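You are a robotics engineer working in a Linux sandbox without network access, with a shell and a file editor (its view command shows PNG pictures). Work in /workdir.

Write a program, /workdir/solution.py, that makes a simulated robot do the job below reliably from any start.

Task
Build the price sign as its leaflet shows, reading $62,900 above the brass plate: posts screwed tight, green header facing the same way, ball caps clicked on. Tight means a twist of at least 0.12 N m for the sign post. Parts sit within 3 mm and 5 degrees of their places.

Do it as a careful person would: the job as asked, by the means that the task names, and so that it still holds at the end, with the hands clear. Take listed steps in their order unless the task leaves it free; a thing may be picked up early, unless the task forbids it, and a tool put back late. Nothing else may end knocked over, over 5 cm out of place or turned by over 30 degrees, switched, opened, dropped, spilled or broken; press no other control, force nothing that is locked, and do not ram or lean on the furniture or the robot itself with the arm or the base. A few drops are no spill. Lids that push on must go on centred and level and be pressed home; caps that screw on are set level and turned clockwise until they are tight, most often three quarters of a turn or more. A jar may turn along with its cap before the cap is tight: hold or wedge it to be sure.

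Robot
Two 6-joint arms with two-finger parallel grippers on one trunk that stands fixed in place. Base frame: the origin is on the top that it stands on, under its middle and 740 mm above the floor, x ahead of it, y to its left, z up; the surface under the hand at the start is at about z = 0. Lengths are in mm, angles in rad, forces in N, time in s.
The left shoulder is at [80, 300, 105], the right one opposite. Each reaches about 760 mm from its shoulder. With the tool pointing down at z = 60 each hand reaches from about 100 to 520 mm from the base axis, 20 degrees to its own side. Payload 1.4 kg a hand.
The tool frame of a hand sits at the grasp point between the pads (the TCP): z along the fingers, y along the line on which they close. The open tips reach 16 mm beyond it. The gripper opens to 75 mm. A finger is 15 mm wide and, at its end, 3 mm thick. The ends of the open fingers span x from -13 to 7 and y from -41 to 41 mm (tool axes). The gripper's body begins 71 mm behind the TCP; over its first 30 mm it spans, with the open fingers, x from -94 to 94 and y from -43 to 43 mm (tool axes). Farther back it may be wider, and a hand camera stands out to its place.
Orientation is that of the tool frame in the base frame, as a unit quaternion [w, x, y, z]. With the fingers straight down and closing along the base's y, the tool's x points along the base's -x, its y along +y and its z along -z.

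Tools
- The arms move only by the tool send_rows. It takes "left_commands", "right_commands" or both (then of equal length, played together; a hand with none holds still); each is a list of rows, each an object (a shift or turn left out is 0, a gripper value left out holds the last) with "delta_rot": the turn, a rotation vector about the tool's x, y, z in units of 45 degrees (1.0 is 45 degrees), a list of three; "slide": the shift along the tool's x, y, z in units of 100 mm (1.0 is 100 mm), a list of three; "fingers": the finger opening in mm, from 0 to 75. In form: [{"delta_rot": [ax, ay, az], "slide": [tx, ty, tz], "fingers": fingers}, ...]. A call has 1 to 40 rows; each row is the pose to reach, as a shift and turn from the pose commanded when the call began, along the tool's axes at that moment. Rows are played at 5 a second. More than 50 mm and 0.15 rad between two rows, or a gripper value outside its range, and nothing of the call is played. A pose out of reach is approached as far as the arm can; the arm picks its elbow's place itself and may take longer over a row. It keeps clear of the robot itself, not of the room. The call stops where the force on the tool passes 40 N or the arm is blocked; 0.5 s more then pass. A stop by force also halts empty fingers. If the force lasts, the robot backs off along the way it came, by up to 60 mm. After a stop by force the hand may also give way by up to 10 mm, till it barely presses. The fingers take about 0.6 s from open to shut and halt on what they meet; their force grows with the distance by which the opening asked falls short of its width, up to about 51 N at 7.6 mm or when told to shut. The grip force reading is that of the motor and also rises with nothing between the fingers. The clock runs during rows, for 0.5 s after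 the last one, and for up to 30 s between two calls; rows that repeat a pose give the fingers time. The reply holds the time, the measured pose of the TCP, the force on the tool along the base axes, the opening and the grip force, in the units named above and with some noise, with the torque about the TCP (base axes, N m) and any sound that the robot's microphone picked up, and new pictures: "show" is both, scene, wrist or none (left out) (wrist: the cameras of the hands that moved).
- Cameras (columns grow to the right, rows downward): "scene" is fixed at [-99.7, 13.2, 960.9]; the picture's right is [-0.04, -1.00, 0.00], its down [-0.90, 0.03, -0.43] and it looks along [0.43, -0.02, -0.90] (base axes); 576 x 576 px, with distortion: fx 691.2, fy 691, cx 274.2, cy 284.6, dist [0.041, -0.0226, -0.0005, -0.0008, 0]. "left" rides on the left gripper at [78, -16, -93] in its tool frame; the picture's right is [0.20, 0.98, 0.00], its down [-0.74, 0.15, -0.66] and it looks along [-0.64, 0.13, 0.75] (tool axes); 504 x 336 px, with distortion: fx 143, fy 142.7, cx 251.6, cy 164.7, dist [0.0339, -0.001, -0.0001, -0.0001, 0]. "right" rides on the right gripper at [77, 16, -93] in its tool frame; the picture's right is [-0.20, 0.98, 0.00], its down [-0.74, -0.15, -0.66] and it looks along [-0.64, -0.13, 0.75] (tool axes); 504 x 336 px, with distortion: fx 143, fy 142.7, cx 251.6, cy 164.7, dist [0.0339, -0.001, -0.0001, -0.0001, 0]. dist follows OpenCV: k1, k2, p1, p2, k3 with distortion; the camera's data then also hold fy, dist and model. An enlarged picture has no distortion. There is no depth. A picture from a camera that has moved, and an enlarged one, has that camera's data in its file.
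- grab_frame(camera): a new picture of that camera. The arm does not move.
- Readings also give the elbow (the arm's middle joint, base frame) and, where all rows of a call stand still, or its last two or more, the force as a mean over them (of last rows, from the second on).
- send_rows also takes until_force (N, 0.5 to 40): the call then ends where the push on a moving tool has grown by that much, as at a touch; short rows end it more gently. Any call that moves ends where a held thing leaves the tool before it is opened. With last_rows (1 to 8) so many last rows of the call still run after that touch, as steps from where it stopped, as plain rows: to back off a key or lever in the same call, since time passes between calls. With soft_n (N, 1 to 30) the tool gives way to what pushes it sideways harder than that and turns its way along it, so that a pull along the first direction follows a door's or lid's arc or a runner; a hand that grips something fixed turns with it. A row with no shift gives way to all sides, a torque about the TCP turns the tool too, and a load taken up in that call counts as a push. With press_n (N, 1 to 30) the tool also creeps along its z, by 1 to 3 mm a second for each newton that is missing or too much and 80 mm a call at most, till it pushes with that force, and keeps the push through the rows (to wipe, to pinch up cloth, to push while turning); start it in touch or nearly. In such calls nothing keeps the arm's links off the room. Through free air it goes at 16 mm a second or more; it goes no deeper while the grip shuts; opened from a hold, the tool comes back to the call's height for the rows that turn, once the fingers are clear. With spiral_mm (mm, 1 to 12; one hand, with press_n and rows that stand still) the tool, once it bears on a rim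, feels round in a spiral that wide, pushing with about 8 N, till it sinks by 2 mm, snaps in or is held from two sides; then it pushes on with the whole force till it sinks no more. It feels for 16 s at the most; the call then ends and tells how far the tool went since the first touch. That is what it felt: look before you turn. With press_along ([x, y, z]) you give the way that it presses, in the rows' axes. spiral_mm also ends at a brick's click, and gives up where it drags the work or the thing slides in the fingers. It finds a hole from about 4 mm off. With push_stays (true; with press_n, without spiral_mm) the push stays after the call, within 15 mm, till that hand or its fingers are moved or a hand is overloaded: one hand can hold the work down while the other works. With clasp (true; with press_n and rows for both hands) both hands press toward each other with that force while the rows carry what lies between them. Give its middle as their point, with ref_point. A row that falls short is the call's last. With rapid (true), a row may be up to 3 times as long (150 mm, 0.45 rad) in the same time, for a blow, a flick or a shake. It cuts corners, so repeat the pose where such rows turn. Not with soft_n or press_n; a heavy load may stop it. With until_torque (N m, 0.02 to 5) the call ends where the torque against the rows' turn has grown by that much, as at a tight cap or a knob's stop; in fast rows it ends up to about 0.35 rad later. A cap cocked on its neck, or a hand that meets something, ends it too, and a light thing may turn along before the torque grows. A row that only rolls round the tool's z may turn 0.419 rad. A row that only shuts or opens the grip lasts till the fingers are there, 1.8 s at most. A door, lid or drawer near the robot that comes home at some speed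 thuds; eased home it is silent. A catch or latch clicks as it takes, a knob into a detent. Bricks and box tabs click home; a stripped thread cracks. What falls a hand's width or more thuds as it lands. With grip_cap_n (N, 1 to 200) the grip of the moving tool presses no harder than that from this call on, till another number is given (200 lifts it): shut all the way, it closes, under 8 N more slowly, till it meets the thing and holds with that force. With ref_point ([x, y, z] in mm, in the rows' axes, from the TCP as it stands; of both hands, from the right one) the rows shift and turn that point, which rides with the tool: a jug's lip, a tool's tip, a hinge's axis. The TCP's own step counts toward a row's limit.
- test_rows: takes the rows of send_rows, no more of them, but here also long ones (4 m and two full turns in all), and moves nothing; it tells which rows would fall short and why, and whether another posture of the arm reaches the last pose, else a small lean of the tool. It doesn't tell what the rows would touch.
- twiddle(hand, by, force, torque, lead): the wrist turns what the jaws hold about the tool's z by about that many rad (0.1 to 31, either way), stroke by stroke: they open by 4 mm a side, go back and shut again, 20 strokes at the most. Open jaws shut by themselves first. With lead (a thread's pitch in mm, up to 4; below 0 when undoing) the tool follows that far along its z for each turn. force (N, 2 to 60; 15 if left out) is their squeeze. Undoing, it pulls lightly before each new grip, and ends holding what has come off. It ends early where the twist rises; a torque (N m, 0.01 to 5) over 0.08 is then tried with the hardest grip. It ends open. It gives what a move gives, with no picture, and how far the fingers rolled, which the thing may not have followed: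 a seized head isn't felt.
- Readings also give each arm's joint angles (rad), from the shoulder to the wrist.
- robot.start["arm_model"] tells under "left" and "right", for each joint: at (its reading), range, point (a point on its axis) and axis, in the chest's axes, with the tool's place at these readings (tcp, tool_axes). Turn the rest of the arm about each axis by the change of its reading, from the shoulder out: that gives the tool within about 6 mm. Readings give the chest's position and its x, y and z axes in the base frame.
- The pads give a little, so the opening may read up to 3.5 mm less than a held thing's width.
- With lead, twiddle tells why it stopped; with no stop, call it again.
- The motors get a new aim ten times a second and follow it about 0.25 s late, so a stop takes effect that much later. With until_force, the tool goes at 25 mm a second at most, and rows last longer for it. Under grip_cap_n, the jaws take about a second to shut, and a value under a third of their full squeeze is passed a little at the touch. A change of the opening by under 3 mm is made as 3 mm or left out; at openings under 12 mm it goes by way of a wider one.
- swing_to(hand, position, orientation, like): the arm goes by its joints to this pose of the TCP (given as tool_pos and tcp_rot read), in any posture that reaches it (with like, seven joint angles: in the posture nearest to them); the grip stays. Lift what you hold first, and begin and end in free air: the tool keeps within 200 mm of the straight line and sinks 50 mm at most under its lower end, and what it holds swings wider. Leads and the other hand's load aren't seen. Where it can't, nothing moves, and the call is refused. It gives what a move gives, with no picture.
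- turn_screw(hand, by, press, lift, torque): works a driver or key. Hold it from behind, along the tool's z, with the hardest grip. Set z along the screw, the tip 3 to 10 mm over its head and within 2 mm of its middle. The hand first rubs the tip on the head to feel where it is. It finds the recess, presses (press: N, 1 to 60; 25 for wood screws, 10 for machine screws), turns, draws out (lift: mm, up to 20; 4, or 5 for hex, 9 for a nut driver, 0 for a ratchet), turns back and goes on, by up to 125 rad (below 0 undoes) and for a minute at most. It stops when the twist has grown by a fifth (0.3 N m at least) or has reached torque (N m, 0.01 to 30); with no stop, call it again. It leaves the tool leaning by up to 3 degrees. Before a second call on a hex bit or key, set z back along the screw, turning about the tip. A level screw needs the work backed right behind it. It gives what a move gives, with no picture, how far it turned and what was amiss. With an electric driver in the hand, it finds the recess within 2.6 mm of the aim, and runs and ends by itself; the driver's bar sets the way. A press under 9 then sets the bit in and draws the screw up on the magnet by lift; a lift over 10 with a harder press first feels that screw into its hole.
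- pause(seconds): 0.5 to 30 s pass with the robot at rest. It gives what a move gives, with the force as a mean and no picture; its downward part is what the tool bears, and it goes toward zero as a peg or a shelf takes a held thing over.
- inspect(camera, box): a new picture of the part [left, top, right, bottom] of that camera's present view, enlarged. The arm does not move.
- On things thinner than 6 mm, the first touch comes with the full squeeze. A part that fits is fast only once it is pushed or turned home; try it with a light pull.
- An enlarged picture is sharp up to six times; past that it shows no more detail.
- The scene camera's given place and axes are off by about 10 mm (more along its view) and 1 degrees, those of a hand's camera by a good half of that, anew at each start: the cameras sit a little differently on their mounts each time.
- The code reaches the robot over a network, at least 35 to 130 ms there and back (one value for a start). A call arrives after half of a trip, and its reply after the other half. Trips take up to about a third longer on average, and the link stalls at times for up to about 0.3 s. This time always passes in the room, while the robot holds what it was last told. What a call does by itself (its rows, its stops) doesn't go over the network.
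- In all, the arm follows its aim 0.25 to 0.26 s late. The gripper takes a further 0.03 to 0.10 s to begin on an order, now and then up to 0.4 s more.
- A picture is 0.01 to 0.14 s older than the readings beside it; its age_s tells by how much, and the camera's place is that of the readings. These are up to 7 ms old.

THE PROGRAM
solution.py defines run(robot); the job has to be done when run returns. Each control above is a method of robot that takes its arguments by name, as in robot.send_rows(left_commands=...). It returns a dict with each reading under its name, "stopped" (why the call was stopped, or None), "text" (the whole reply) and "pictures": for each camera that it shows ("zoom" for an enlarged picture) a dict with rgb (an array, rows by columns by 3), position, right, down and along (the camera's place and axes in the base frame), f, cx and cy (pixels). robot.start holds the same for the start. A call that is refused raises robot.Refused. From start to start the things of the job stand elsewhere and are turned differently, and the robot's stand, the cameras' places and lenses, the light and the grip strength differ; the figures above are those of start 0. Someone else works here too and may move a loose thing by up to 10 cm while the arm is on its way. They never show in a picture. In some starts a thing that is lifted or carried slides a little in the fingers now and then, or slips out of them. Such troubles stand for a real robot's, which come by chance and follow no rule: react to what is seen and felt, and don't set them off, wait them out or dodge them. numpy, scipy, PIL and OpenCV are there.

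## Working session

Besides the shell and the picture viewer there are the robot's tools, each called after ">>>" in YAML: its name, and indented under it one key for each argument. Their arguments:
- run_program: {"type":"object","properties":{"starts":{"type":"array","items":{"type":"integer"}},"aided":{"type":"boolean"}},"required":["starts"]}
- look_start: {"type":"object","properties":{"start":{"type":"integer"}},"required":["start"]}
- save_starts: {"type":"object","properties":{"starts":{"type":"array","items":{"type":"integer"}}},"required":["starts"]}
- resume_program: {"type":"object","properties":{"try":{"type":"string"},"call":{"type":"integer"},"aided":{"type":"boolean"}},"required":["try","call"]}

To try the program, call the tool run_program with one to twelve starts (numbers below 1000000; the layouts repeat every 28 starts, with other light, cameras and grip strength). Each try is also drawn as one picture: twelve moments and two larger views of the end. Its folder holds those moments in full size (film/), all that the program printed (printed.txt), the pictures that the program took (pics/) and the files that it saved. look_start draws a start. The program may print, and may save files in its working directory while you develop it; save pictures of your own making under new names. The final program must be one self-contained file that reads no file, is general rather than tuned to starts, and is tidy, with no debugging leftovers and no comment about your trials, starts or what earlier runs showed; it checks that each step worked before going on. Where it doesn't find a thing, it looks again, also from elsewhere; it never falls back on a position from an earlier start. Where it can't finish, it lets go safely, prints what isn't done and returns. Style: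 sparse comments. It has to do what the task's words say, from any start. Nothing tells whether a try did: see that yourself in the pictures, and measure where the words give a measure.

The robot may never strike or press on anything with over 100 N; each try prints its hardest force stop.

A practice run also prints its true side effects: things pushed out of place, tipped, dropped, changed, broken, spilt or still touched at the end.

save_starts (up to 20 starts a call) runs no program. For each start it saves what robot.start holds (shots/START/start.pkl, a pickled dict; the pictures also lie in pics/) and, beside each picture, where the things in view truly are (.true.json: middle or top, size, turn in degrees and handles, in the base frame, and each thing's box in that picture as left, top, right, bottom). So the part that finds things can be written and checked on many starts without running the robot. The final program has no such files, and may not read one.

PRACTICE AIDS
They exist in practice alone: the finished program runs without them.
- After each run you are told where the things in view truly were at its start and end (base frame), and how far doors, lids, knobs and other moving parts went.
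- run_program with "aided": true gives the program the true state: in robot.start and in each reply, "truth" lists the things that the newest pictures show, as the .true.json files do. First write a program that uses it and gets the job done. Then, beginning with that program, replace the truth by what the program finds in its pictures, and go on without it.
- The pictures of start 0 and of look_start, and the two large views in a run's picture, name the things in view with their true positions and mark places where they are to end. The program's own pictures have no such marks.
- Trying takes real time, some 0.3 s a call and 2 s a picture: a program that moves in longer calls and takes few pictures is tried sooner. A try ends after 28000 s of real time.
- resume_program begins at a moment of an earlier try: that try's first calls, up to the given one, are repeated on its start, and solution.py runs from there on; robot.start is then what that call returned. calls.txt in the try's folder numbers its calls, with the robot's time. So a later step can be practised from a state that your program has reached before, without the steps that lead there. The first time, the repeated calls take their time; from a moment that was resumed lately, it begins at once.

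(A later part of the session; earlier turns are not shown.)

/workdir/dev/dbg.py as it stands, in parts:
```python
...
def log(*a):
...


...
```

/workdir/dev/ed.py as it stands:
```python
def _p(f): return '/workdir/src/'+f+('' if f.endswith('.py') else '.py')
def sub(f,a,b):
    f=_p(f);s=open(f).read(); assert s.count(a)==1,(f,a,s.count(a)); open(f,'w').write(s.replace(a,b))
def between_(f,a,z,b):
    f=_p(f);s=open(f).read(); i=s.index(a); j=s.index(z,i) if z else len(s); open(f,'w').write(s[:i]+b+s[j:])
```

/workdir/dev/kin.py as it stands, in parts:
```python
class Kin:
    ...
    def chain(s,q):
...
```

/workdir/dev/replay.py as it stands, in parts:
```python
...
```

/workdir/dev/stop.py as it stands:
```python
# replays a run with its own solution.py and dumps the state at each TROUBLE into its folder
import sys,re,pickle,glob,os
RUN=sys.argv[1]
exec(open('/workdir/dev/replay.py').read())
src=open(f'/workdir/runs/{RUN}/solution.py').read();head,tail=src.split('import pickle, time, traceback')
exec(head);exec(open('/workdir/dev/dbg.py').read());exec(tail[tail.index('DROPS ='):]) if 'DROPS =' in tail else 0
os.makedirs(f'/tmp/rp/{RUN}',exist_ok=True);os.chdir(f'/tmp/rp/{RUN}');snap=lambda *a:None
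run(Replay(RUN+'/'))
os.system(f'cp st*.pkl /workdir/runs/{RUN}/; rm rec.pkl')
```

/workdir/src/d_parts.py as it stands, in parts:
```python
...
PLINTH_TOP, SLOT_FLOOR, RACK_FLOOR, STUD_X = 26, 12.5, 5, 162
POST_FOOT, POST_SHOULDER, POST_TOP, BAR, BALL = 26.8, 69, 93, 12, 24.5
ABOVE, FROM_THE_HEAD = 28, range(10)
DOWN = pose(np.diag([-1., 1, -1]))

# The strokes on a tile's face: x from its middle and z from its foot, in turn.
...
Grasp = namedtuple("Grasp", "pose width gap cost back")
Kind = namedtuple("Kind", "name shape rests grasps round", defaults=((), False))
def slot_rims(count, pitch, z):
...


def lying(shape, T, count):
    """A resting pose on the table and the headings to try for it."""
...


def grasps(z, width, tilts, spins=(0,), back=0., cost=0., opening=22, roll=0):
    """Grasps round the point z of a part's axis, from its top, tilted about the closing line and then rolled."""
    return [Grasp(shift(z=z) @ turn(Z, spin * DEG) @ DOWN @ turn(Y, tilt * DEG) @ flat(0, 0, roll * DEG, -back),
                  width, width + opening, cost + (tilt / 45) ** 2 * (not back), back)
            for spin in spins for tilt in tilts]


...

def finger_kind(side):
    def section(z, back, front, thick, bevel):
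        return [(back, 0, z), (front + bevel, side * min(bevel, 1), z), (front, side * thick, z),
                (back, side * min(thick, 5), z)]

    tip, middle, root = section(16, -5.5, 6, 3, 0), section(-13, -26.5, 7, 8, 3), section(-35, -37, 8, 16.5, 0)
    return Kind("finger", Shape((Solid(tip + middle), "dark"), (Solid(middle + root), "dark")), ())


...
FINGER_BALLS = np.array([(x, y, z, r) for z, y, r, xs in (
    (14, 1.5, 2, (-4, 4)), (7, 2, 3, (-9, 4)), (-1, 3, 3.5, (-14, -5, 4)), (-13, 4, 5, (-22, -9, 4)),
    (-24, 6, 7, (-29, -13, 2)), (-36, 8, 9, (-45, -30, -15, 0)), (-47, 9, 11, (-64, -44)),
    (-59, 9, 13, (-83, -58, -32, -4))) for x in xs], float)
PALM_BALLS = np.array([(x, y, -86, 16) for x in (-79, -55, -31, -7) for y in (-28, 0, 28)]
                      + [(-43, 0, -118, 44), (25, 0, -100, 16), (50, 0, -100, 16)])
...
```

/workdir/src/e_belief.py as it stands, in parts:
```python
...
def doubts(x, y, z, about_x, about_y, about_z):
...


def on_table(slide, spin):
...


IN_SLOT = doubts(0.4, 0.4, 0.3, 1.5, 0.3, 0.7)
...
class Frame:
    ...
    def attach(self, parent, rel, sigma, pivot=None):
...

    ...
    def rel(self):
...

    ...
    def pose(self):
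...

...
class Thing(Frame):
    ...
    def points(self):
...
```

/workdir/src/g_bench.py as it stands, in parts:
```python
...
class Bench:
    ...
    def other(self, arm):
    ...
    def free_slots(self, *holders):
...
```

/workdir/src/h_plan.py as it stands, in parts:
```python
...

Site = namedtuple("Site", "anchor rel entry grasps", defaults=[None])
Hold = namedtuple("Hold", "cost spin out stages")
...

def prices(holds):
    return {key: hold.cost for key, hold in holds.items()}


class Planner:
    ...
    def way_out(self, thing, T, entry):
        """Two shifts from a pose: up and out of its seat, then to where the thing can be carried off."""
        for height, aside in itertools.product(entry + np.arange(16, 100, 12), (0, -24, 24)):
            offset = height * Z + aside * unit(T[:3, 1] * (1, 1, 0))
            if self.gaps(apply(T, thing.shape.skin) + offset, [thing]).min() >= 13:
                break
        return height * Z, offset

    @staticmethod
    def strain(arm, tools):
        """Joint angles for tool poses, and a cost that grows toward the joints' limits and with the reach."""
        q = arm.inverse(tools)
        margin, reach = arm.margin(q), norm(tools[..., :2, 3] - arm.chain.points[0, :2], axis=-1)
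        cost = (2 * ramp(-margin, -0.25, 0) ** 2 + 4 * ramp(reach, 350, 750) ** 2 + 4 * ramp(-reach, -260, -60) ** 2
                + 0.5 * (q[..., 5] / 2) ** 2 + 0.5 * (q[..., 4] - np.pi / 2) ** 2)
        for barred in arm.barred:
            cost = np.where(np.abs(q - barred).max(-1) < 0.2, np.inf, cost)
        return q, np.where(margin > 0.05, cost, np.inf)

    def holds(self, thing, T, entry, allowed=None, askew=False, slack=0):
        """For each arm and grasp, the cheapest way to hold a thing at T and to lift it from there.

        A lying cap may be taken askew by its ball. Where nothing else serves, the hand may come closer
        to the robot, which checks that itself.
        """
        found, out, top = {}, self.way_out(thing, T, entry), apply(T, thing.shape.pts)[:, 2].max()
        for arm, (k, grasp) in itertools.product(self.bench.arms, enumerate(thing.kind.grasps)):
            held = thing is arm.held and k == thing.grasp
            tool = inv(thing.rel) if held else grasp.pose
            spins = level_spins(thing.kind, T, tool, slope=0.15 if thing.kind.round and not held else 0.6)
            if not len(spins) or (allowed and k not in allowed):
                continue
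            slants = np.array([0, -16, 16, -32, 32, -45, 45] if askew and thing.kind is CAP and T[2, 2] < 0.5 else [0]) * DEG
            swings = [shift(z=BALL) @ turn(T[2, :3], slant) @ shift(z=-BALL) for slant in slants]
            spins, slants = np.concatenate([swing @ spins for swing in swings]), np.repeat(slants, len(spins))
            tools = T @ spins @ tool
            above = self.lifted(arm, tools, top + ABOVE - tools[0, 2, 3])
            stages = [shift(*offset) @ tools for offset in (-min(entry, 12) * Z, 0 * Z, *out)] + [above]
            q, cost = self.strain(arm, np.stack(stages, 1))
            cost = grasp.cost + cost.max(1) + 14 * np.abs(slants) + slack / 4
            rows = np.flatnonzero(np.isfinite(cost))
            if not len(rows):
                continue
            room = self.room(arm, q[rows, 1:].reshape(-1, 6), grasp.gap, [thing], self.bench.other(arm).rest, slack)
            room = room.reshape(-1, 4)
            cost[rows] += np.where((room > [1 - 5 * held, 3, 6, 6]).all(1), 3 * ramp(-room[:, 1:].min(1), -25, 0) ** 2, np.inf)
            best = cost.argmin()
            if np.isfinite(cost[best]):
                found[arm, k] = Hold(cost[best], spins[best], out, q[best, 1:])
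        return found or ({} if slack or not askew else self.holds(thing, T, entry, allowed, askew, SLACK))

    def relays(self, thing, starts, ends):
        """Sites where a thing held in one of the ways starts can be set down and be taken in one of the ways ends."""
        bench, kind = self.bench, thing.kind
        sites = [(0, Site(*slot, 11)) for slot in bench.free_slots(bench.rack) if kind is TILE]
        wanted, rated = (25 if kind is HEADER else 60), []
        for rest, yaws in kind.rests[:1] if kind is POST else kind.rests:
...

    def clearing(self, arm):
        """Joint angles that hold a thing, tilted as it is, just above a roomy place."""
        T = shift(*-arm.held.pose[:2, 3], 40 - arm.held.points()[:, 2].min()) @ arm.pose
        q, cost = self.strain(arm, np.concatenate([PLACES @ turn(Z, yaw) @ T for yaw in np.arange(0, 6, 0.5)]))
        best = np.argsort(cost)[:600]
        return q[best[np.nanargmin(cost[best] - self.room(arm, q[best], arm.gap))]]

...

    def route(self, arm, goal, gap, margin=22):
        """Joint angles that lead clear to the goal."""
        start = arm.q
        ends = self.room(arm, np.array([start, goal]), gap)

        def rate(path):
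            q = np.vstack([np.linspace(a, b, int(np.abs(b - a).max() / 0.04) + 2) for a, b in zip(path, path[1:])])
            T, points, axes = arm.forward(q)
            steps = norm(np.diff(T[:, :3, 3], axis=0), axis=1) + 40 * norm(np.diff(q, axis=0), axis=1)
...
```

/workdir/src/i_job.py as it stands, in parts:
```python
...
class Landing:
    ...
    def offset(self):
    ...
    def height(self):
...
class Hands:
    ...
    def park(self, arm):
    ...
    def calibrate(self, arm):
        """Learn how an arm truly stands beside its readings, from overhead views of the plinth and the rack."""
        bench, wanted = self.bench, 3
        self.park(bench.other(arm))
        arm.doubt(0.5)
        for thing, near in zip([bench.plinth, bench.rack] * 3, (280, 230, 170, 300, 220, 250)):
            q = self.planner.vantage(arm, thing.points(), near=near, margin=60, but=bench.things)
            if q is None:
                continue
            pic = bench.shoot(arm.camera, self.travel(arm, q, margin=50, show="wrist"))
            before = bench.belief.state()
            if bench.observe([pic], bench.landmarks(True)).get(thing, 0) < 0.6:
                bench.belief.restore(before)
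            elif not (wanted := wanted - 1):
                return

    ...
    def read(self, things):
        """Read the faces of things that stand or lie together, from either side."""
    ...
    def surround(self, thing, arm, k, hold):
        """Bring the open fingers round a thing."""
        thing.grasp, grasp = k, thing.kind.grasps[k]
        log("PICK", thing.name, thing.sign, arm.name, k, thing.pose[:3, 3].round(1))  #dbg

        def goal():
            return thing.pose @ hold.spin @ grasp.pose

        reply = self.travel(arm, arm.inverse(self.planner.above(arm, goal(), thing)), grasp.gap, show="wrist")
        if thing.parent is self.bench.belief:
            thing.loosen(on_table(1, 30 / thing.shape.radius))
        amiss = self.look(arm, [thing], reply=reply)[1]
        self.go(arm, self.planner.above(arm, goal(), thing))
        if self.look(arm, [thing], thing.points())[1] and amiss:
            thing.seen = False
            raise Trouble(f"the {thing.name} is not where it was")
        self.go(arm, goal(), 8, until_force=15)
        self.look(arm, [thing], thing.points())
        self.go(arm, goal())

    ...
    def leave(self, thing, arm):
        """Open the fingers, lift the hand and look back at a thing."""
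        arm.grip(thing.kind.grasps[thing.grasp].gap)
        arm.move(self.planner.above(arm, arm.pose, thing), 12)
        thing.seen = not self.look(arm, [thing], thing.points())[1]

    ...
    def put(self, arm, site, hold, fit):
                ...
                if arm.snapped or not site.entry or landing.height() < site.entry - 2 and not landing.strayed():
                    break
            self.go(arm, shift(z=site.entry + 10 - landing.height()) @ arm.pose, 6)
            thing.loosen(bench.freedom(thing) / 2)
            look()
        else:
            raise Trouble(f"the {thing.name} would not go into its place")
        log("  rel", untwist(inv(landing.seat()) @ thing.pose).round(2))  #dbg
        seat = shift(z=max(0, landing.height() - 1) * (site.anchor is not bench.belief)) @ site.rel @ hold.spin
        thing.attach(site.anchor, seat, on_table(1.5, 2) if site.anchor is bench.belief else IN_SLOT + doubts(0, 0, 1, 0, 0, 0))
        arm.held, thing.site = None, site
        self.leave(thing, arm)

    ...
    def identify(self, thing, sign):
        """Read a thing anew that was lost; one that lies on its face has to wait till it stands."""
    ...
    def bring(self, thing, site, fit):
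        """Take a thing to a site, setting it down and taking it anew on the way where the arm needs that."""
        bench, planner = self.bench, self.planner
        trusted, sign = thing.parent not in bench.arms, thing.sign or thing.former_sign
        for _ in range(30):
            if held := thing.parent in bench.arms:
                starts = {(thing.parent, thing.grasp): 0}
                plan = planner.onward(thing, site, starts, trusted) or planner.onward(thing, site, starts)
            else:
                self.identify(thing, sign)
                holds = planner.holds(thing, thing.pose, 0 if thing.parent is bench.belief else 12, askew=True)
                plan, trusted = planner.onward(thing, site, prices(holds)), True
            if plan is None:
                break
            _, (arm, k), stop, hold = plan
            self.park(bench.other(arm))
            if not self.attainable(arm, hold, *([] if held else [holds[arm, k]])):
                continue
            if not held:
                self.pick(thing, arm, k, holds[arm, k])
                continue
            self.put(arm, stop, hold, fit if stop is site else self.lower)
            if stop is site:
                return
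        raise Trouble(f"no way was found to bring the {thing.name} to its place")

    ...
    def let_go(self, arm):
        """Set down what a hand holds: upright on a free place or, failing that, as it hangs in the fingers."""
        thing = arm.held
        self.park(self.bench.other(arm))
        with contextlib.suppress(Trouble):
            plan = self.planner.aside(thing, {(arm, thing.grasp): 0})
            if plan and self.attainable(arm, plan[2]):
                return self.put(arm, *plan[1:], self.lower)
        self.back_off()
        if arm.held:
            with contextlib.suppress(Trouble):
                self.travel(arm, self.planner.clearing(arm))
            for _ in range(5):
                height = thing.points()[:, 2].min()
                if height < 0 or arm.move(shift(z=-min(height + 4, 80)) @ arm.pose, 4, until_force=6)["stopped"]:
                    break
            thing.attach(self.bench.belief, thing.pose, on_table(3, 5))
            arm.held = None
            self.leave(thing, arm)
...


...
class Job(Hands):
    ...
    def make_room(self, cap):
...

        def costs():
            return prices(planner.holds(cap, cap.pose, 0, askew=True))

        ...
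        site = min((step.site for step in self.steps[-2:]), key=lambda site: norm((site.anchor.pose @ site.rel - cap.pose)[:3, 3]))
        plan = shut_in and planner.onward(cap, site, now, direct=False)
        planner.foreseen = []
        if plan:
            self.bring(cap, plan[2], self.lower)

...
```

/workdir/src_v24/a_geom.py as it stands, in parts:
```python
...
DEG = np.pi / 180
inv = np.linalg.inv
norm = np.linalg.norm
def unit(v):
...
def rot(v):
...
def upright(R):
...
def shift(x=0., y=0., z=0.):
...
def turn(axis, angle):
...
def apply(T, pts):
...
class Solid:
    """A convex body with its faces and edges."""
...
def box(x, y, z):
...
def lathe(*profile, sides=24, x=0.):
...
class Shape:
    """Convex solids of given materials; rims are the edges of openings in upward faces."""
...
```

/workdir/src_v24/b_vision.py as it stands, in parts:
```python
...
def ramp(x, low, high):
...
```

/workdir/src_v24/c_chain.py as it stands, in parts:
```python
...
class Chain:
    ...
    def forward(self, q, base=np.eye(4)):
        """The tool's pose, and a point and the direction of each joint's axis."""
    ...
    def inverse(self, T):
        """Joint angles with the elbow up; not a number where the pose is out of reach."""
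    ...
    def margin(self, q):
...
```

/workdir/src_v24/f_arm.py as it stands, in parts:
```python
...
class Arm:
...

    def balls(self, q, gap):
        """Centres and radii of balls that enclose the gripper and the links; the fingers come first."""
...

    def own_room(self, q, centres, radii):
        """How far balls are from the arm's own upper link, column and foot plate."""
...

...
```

```bash
cd /workdir && cp -r src src_v25 && cat > /tmp/e.py <<'E'
exec(open('/workdir/dev/ed.py').read())
between_('d_parts','def grasps(z, width','def finger_kind','''def grasps(at, closing, width, ahead, tilts, back=0., cost=0., opening=22, ways=(1, -1)):
    """Grasps from back mm behind a point: the fingers close along a line and point ahead, tilted about that line."""
    axes = [(way * closing, rot(way * closing * tilt * DEG) @ ahead, tilt) for way in ways for tilt in tilts]
    return [Grasp(pose(np.c_[np.cross(y, z), y, z], at - back * z), width, width + opening,
                  cost + (tilt / 45) ** 2 * (not back), back) for y, z, tilt in axes]


def tile_grasps():
    """By the faces from the head; then, to right a tile, by the faces from a side, by the edges and by the ends."""
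    def across(at, closing, width, tilts, cost, opening):
        return [grasp for side in (Y, -Y) for tilt in tilts
                for grasp in grasps(at, closing, width, side, [tilt], 13.5 + 0.087 * abs(tilt), cost, opening)]

    found, fan = grasps(60 * Z, Y, 8, -Z, (0, -15, 15, -30, 30)), (0, -14, 14, -28, 28, -43, 43)
    found += grasps(43 * Z, Y, 8, -Z, (-45, 45), 18, 5) + grasps(33 * Z, Y, 8, -Z, (-90, 90), 14, 5)
    for z in (30, 52):
        found += across(z * Z, X, 42, (-43, -25, 25, 43), 8 + (z < 40), 16)
    found += across(33 * Z, X, 42, [0], 8, 14)
    for x, z in itertools.product((-11, 0, 11), (11, 33, 55)):
        found += grasps(x * X + z * Z, Y, 8, -Z, range(0, 360, 20), 16, SPARE + np.hypot(x, z - 33) / 10, 13)
    for z in (8, 20, 33, 46, 58):
        found += across(z * Z, X, 42, fan, SPARE + abs(z - 33) / 10, 9)
    for x in (-12, 0, 12):
        found += across(x * X + 33 * Z, Z, 66, fan, SPARE + 1 + abs(x) / 6, 9)
    return found


def post_grasps():
    """From the top; then from the side, for one that lies."""
    found = grasps(66 * Z, Y, 20, -Z, [0], ways=[1])
    found += grasps(45 * Z, Y, 20, -Z, (-45, 45, -58, 58, -90, 90), 9, 3, 18, [1])
    for z in (10, 27, 45, 62):
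        found += grasps(z * Z, Y, 20, -Z, [s * tilt for tilt in range(45, 136, 15) for s in (-1, 1)], 11, SPARE, 10, [1])
    return found


def header_grasps():
    """By the gable; then by the upper edge of the bar, for one that lies."""
    found = grasps(58 * Z, Y, 8, -Z, (0, -12, 12, -24, 24, -36, 36))
    for x, side in itertools.product((0, -30, 30), (Y, -Y)):
        found += grasps(x * X + 6 * Z - 6 * side, Z, BAR, side, (0, -18, 18), 15.5, SPARE + abs(x) / 10, 10)
    return found


def cap_grasps():
    """By the ball; then by the ends."""
    tilts = [s * tilt for tilt in (15, 32, 50, 60, 72, 85, 100, 115, 130, 145) for s in (-1, 1)]
    return grasps(BALL * Z, Y, 25, -Z, tilts, 7, ways=[1]) + grasps(18 * Z, Z, 36, X, [0], 7, 2)


def make_kinds():
    level, along = np.eye(4), np.arange(0, 180, 4) * DEG
    plinth = Shape((box((-180, 180), (-36, 36), (3.3, PLINTH_TOP)), "red"),
                   *[(lathe((4, PLINTH_TOP), (4, 36.5), (3, 38), x=x), "brass") for x in (-STUD_X, STUD_X)],
                   rims=slot_rims(6, 47, PLINTH_TOP))
    rack = Shape((box((-215, 215), (-24.1, 24.1), (0, 16)), "wood"), rims=slot_rims(8, 52, 16))
    leaflet = Shape((Solid([(x, y + t, z) for x in (-210, 210) for t in (0, 3) for y, z in ((0, 0), (130, 266))]), "paper"))
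    tile = Shape((box((-21, 21), (-4, 4), (0, 66)), "white"))
    gable = Solid([(x, y, z) for y in (-4, 4) for x, z in ((-125, BAR), (125, BAR), (125, 44), (-125, 44), (0, 80))])
    header = Shape((box((-180, 180), (-16, 16), (0, BAR)), "green"), (gable, "green"))
    post = Shape((lathe((10.7, 0), (10.7, 12), (10, POST_SHOULDER)), "brass"),
                 (lathe((4, POST_SHOULDER), (4, 91.5), (3, POST_TOP)), "brass"))
    cap = Shape((lathe((10.4, 0), (10.4, 12.5), (7, 16)), "brass"),
                (lathe((7, 15), (12.3, 22), (12.5, 27.5), (9.5, 32), (3, 36)), "brass"))
    fallen = [(lying(tile, turn(axis, s * np.pi / 2), 1)[0], along[::3]) for s in (1, -1) for axis in (X, Y)]
    return (Kind("plinth", plinth, [(level, along)]),
            Kind("rack", rack, [(level, along)]),
            Kind("leaflet", leaflet, [(level, np.arange(-120, -59, 4) * DEG)]),
            Kind("tile", tile, [(level, along[::3]), *fallen], tile_grasps()),
            Kind("header", header, [(level, along), lying(header, turn(X, 100 * DEG), 90)], header_grasps()),
            Kind("post", post, [(level, [0]), lying(post, turn(Y, np.pi / 2), 24)], post_grasps(), True),
            Kind("cap", cap, [lying(cap, turn(Y, 85 * DEG), 24), (level, [0])], cap_grasps(), True))


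PLINTH, RACK, LEAFLET, TILE, HEADER, POST, CAP = make_kinds()


def usual_grasps(kind):
    return [k for k, grasp in enumerate(kind.grasps) if grasp.cost < SPARE]


def stances(kind):
    """The ways to set a thing down on the table: its pose when let go, its pose at rest, and a cost.

    A fallen header is let go tilted on an edge of its bar, from where it rocks upright.
    """
    if kind is HEADER:
        return [(shift(y=-s * 16) @ turn(X, s * tilt * DEG) @ shift(y=s * 16), np.eye(4), tilt / 6)
                for s, tilt in ((1, 0), (1, 30), (-1, 30))]
    return [(rest, rest, 3 * (kind is TILE)) for rest, _ in kind.rests]


''')
sub('d_parts',"ABOVE, FROM_THE_HEAD = 28, range(10)\n","ABOVE, FROM_THE_HEAD = 28, range(10)\nSPARE = 12  # Grasps of this cost and more only serve to get a fallen thing out of a tight spot.\n")
between_('f_arm','    def balls(self, q, gap):','    def own_room','''    def tool_balls(self, gap):
        """Centres and radii of balls that enclose the gripper, for each opening; the fingers come first."""
        fingers = np.r_[FINGER_BALLS * [1, -1, 1, 1], FINGER_BALLS]
        balls = np.vstack([fingers, PALM_BALLS, [*self.camera.rel[:3, 3], 23]])
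        opening = np.pad(np.sign(fingers[:, 1:2]) * Y / 2, ((0, len(balls) - len(fingers)), (0, 0)))
        return balls[:, :3] + np.asarray(gap)[..., None, None] * opening, balls[:, 3]

    def balls(self, q, gap):
        """Centres and radii of balls that enclose the gripper and the links."""
        (T, points, _), (tool, radii) = self.forward(q), self.tool_balls(gap)
        links = [points[..., j, :] * (1 - t) + points[..., j + 1, :] * t
                 for j, steps in ((1, 4), (2, 5), (3, 2), (4, 1)) for t in np.arange(steps) / steps][1:]
        centres = tool @ np.swapaxes(T[..., :3, :3], -1, -2) + T[..., None, :3, 3]
        return np.concatenate([centres, np.stack(links, -2)], -2), np.r_[radii, np.full(len(links), 48)]

''')
between_('h_plan','Site = namedtuple','def prices','''Site = namedtuple("Site", "anchor rel entry grasps settled", defaults=[None, None])
Hold = namedtuple("Hold", "cost spin out stages")
SLACK = 25
PLACES = np.array([shift(x, y) for x in range(120, 481, 30) for y in range(-300, 301, 30)])
SPINS = np.array([turn(Z, angle * DEG) for angle in range(0, 360, 15)])


def level_spins(kind, T, grasp, slope=0.15):
    """The turns of a part about its axis that point the fingers down and, for a round one, keep their line level."""
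    spins = SPINS if kind.round else SPINS[:1]
    tools = T @ spins @ grasp
    return spins[(np.abs(tools[:, 2, 1]) < (slope if kind.round else 1)) & (tools[:, 2, 2] < -0.05)]


''')
between_('h_plan','    def holds(self, thing','    def clearing','''    @staticmethod
    def options(arm, thing, T, allowed, askew):
        """Each grasp, turn of a round thing and tool pose to try, with its cost; a lying cap may be taken askew."""
        slants = np.array([0, -16, 16, -32, 32, -45, 45] if askew and thing.kind is CAP and T[2, 2] < 0.5 else [0]) * DEG
        swings = [shift(z=BALL) @ turn(T[2, :3], slant) @ shift(z=-BALL) for slant in slants]
        for k in allowed:
            grasp, held = thing.kind.grasps[k], thing is arm.held and k == thing.grasp
            tool = inv(thing.rel) if held else grasp.pose
            for spin in level_spins(thing.kind, T, tool, 0.6 if held else 0.15):
                for slant, swing in zip(slants, swings):
                    yield k, swing @ spin, T @ swing @ spin @ tool, grasp.cost + 14 * abs(slant), grasp.gap, held

    def holds(self, thing, T, entry, allowed=None, askew=False, slack=0):
        """For each arm and grasp, the cheapest way to hold a thing at T and to lift it from there.

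        Where nothing else serves, the hand may come closer to the robot, which checks that itself.
        """
        found, out = {}, self.way_out(thing, T, entry)
        for arm in self.bench.arms:
            if not (options := list(self.options(arm, thing, T, allowed or usual_grasps(thing.kind), askew))):
                continue
            ks, spins, tools, cost, gaps, held = map(np.array, zip(*options))
            stages = [shift(*offset) @ tools for offset in (-min(entry, 12) * Z, 0 * Z, *out)]
            q, strain = self.strain(arm, np.stack([*stages, self.above(arm, tools, apply(T, thing.shape.pts))], 1))
            cost, room = cost + strain.max(1) + slack / 4, np.zeros((len(q), 4))
            if (rows := np.isfinite(cost)).any():
                room[rows] = self.room(arm, q[rows, 1:].reshape(-1, 6), gaps[rows].repeat(4), [thing],
                                       self.bench.other(arm).rest, slack).reshape(-1, 4)
            clear = (room[:, 0] > 1 - 5 * held) & (room[:, 1:] > [3, 6, 6]).all(1)
            cost += 3 * ramp(-room[:, 1:].min(1), -25, 0) ** 2
            for row in np.flatnonzero(clear)[np.argsort(cost[clear])]:
                found.setdefault((arm, int(ks[row])), Hold(cost[row], spins[row], out, q[row, 1:]))
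        return found or ({} if slack or not askew else self.holds(thing, T, entry, allowed, askew, SLACK))

    def pickups(self, thing):
        """The best holds on a thing where it is."""
        loose = thing.parent is self.bench.belief
        holds = self.holds(thing, thing.pose, 0 if loose else 12, loose and range(len(thing.kind.grasps)), askew=True)
        return dict(sorted(holds.items(), key=lambda item: item[1].cost)[:50])

''')
between_('h_plan','    @staticmethod\n    def lifted','    def route','''    @staticmethod
    def lifted(arm, tools, offsets, most=25):
        """Tool poses shifted by offsets; they lean outward where the joints need it."""
        across = unit(np.cross(tools[:, :3, 3] - arm.chain.points[0], Z))
        tries = np.array([tools for _ in range(0, most, 8)])
        tries[..., :3, 3] += offsets
        for lean, poses in zip(range(0, most, 8), tries):
            poses[:, :3, :3] = Rotation.from_rotvec(across * lean * DEG).as_matrix() @ tools[:, :3, :3]
        return tries[np.minimum(arm.margin(arm.inverse(tries)), 0.08).round(2).argmax(0), np.arange(len(tools))]

    def above(self, arm, tools, pts):
        """Tool poses drawn up, square to their closing lines, from a thing with these points."""
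        batch = tools.reshape(-1, 4, 4)
        up = unit(Z - batch[:, :3, 1] * batch[:, 2:3, 1])
        return self.lifted(arm, batch, up * (pts[:, 2].max() + ABOVE - batch[:, 2:3, 3])).reshape(tools.shape)

    def raised(self, arm, q, height):
        higher = arm.inverse(self.lifted(arm, arm.forward([q])[0], height * Z, 70)[0])
        return higher if arm.margin(higher) > 0.04 else q

''')
open('/workdir/src/h_plan.py','a').write('''

class Transfer:
    """Plans the way of a thing to a site, through relays where it is set down and taken anew.

    A key is an arm and a grasp. The cost of each key at each relay is guessed at first, and worked out
    once the cheapest way leads through that relay.
    """

    def __init__(self, planner, thing):
        self.planner, self.thing, self.keys = planner, thing, []
        self.groups = list(self.relays())
        self.sites = [site for _, _, sites, _ in self.groups for site in sites]
        self.tolls = np.concatenate([tolls for *_, tolls in self.groups])
        self.marks = np.array([(site.anchor.pose @ site.rel)[:3] * [60, 60, 60, 1] for site in self.sites]).reshape(-1, 12)
        self.costs = np.zeros((2, len(self.sites), 0))

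    def relays(self):
        """Groups of relays: their places, the thing's stances there when let go and at rest, their sites and tolls."""
        bench, kind = self.planner.bench, self.thing.kind
        if kind is TILE:
            sites = [Site(rack, slot @ spin, 11) for rack, slot in bench.free_slots(bench.rack) for spin in SPINS[::12]]
            places = np.array([site.anchor.pose @ site.rel for site in sites]).reshape(-1, 4, 4)
            yield places, [np.eye(4)] * 2, sites, np.full(len(sites), 3)
        for stance, rest, toll in stances(kind):
            spins = SPINS[:1] if kind.round and rest[2, 2] > 0.9 else SPINS if kind is HEADER else SPINS[::2]
            places = (PLACES[:, None] @ spins).reshape(-1, 4, 4)
            skin = apply(stance, self.thing.shape.skin[::3]) @ places[:, :3, :3].transpose(0, 2, 1) + places[:, None, :3, 3]
            free = self.planner.gaps(skin.reshape(-1, 3), [self.thing]).reshape(len(places), -1)
            free = np.minimum(free, 345 - np.abs(skin[..., 1])).min(1)
            places, cramped = places[free > 14], ramp(-free[free > 14], -25 if kind is HEADER else -60, 0)
            sites = [Site(bench.belief, place @ stance, 0, None, place @ rest) for place in places]
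            yield places, [stance, rest], sites, 3 + toll + 3 * cramped

    def guess(self, key, places, stance):
        arm, grasp = key[0], self.thing.kind.grasps[key[1]]
        tools = (stance @ level_spins(self.thing.kind, stance, grasp.pose) @ grasp.pose)
        centres, radii = arm.tool_balls(grasp.gap)
        tools = tools[(tools[:, 2, :3] @ centres.T + tools[:, 2, 3:] - radii).min(1, initial=99) > 0]
        if not len(tools) or not len(places):
            return np.full(len(places), np.inf)
        return grasp.cost + self.planner.strain(arm, shift(z=16) @ places[:, None] @ tools[::len(tools) // 9 + 1])[1].min(1)

    def enrol(self, keys):
        for key in keys:
            if key not in self.keys:
                columns = []
                for places, (stance, rest), _, _ in self.groups:
                    come = self.guess(key, places, stance)
                    columns.append([come, come if np.allclose(stance, rest) else self.guess(key, places, rest)])
                self.keys.append(key)
                self.costs = np.dstack([self.costs, np.hstack(columns)])

    def row(self, prices):
        return np.array([prices.get(key, np.inf) for key in self.keys])

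    def work_out(self, relay, others):
        """The holds that set the thing down at a relay; keys that fail there get dearer at similar ones among others."""
        site, allowed = self.sites[relay], sorted({k for _, k in self.keys})
        come = go = self.planner.holds(self.thing, site.anchor.pose @ site.rel, site.entry, allowed)
        if site.settled is not None and not np.allclose(site.settled, site.rel):
            go = self.planner.holds(self.thing, site.settled, 0)
        costs = np.array([self.row(prices(come)), self.row(prices(go))])
        similar = others & (norm(self.marks - self.marks[relay], axis=1) < 70)
        self.costs[:, similar] += 2 * (np.isinf(costs) & np.isfinite(self.costs[:, relay]))[:, None]
        self.costs[:, relay] = costs
        return come

    def search(self, starts, ends, direct):
        """The key to go on with, its first relay and the hold there (None if it needs none); None if there is no way."""
        self.enrol([*starts, *itertools.product(self.planner.bench.arms, usual_grasps(self.thing.kind))])
        (come, go), goal, known, guessed = self.costs, self.row(ends), {}, np.ones(len(self.sites), bool)
        while len(self.sites):
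            tolls, value = self.tolls + np.where(guessed, 1.5 if len(known) < 80 else np.inf, 0), goal
            for _ in range(4):
                through = come + ((go + value).min(1) + tolls)[:, None]
                value = np.minimum(goal, through.min(0))
            totals = self.row(starts) + (value if direct else through.min(0))
            if np.isinf(totals.min()):
                break
            key, column, way = self.keys[totals.argmin()], totals.argmin(), []
            while value[column] < goal[column] or not (direct or way):
                way.append(through[:, column].argmin())
                column = (go[way[-1]] + value).argmin()
            if not guessed[way].any():
                log("  way", round(totals.min()), len(way), "relays;", len(known), "worked out")  #dbg
                return (key, self.sites[way[0]], known[way[0]][key]) if way else (key, None, None)
            relay = way[guessed[way].argmax()]
            guessed[relay] = False
            known[relay] = self.work_out(relay, guessed)
        return None

    def onward(self, site, starts, direct=True):
        """The best of the keys starts to go on with, and the site and hold that it leads to next."""
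        seat = self.thing, site.anchor.pose @ site.rel, site.entry, site.grasps
        ends = self.planner.holds(*seat) or self.planner.holds(*seat, slack=SLACK)
        totals = {key: starts[key] + ends[key].cost for key in starts if key in ends and direct}
        key, relay, hold = min(totals, key=totals.get, default=None), None, None
        if starts and ends and totals.get(key, np.inf) > 6 + min(starts.values()):
            key, relay, hold = self.search(starts, prices(ends), direct) or (key, None, None)
        return key and (key, relay or site, hold or ends[key])

    def aside(self, key):
        """A relay for a thing held in that way, as search gives it."""
        return self.search({key: 0}, dict.fromkeys(itertools.product(self.planner.bench.arms, usual_grasps(self.thing.kind)), 0), False)
''')
sub('i_job',"arm.inverse(self.planner.above(arm, goal(), thing))","arm.inverse(above())")
sub('i_job',"        self.go(arm, self.planner.above(arm, goal(), thing))\n","        self.go(arm, above())\n")
sub('i_job','''            return thing.pose @ hold.spin @ grasp.pose
''','''            return thing.pose @ hold.spin @ grasp.pose

        def above():
            return self.planner.above(arm, goal(), thing.points())
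''')
sub('i_job',"self.planner.above(arm, arm.pose, thing)","self.planner.above(arm, arm.pose, thing.points())")
sub('i_job','''        seat = shift(z=max(0, landing.height() - 1) * (site.anchor is not bench.belief)) @ site.rel @ hold.spin
        thing.attach(site.anchor, seat, on_table(1.5, 2) if site.anchor is bench.belief else IN_SLOT + doubts(0, 0, 1, 0, 0, 0))
''','''        if site.entry:
            seat = shift(z=max(0, landing.height() - 1)) @ site.rel @ hold.spin
            thing.attach(site.anchor, seat, IN_SLOT + doubts(0, 0, 1, 0, 0, 0))
        else:
            thing.attach(bench.belief, shift(*landing.offset()[:2]) @ site.settled @ hold.spin, on_table(1.5, 2))
''')
between_('i_job','        bench, planner = self.bench, self.planner\n        trusted','            self.park(bench.other(arm))\n            if not self.attainable','''        bench, transfer = self.bench, Transfer(self.planner, thing)
        trusted, sign = thing.parent not in bench.arms, thing.sign or thing.former_sign
        for _ in range(30):
            if held := thing.parent in bench.arms:
                starts = {(thing.parent, thing.grasp): 0}
                plan = transfer.onward(site, starts, trusted) or transfer.onward(site, starts)
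            else:
                self.identify(thing, sign)
                holds = self.planner.pickups(thing)
                plan, trusted = transfer.onward(site, prices(holds)), True
            if plan is None:
                break
            (arm, k), stop, hold = plan
''')
sub('i_job',"self.planner.aside(thing, {(arm, thing.grasp): 0})","Transfer(self.planner, thing).aside((arm, thing.grasp))")
sub('i_job',"prices(planner.holds(cap, cap.pose, 0, askew=True))","prices(planner.pickups(cap))")
sub('i_job',"planner.onward(cap, site, now, direct=False)","Transfer(planner, cap).onward(site, now, direct=False)")
sub('i_job',"self.bring(cap, plan[2], self.lower)","self.bring(cap, plan[1], self.lower)")
E
python3 /tmp/e.py; python3 build.py; ls runs/025_*/st*.pkl | cut -d/ -f2 | uniq -c; pgrep -f stop.py | wc -l
```

```text
2419 lines
     13 025_start142
      7 025_start145
     24 025_start150
     11 025_start157
      6 025_start163
3
```

```bash
cd /workdir && ls && wc -l src/*.py && pgrep -fa stop.py; ls runs | tail -20
```

```text
build.py
dev
lg.sh
mont.py
old
pics
runs
sh.sh
shots
solution.py
src
src_v18
src_v21
src_v23
src_v24
src_v25
start0
v
   198 src/a_geom.py
   290 src/b_vision.py
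    69 src/c_chain.py
   160 src/d_parts.py
   200 src/e_belief.py
   232 src/f_arm.py
   291 src/g_bench.py
   300 src/h_plan.py
   612 src/i_job.py
  2352 total
11375 xargs -P2 -I{} sh -c python3 dev/stop.py {} > /tmp/{}.out 2>&1
11455 sh -c python3 dev/stop.py 025_start153 > /tmp/025_start153.out 2>&1
021_start87
021_start96
022_start12
023_start108
023_start85
023_start86
024_start112
024_start113
024_start115
024_start121
024_start124
024_start132
024_start134
024_start136
025_start142
025_start145
025_start150
025_start153
025_start157
025_start163
```

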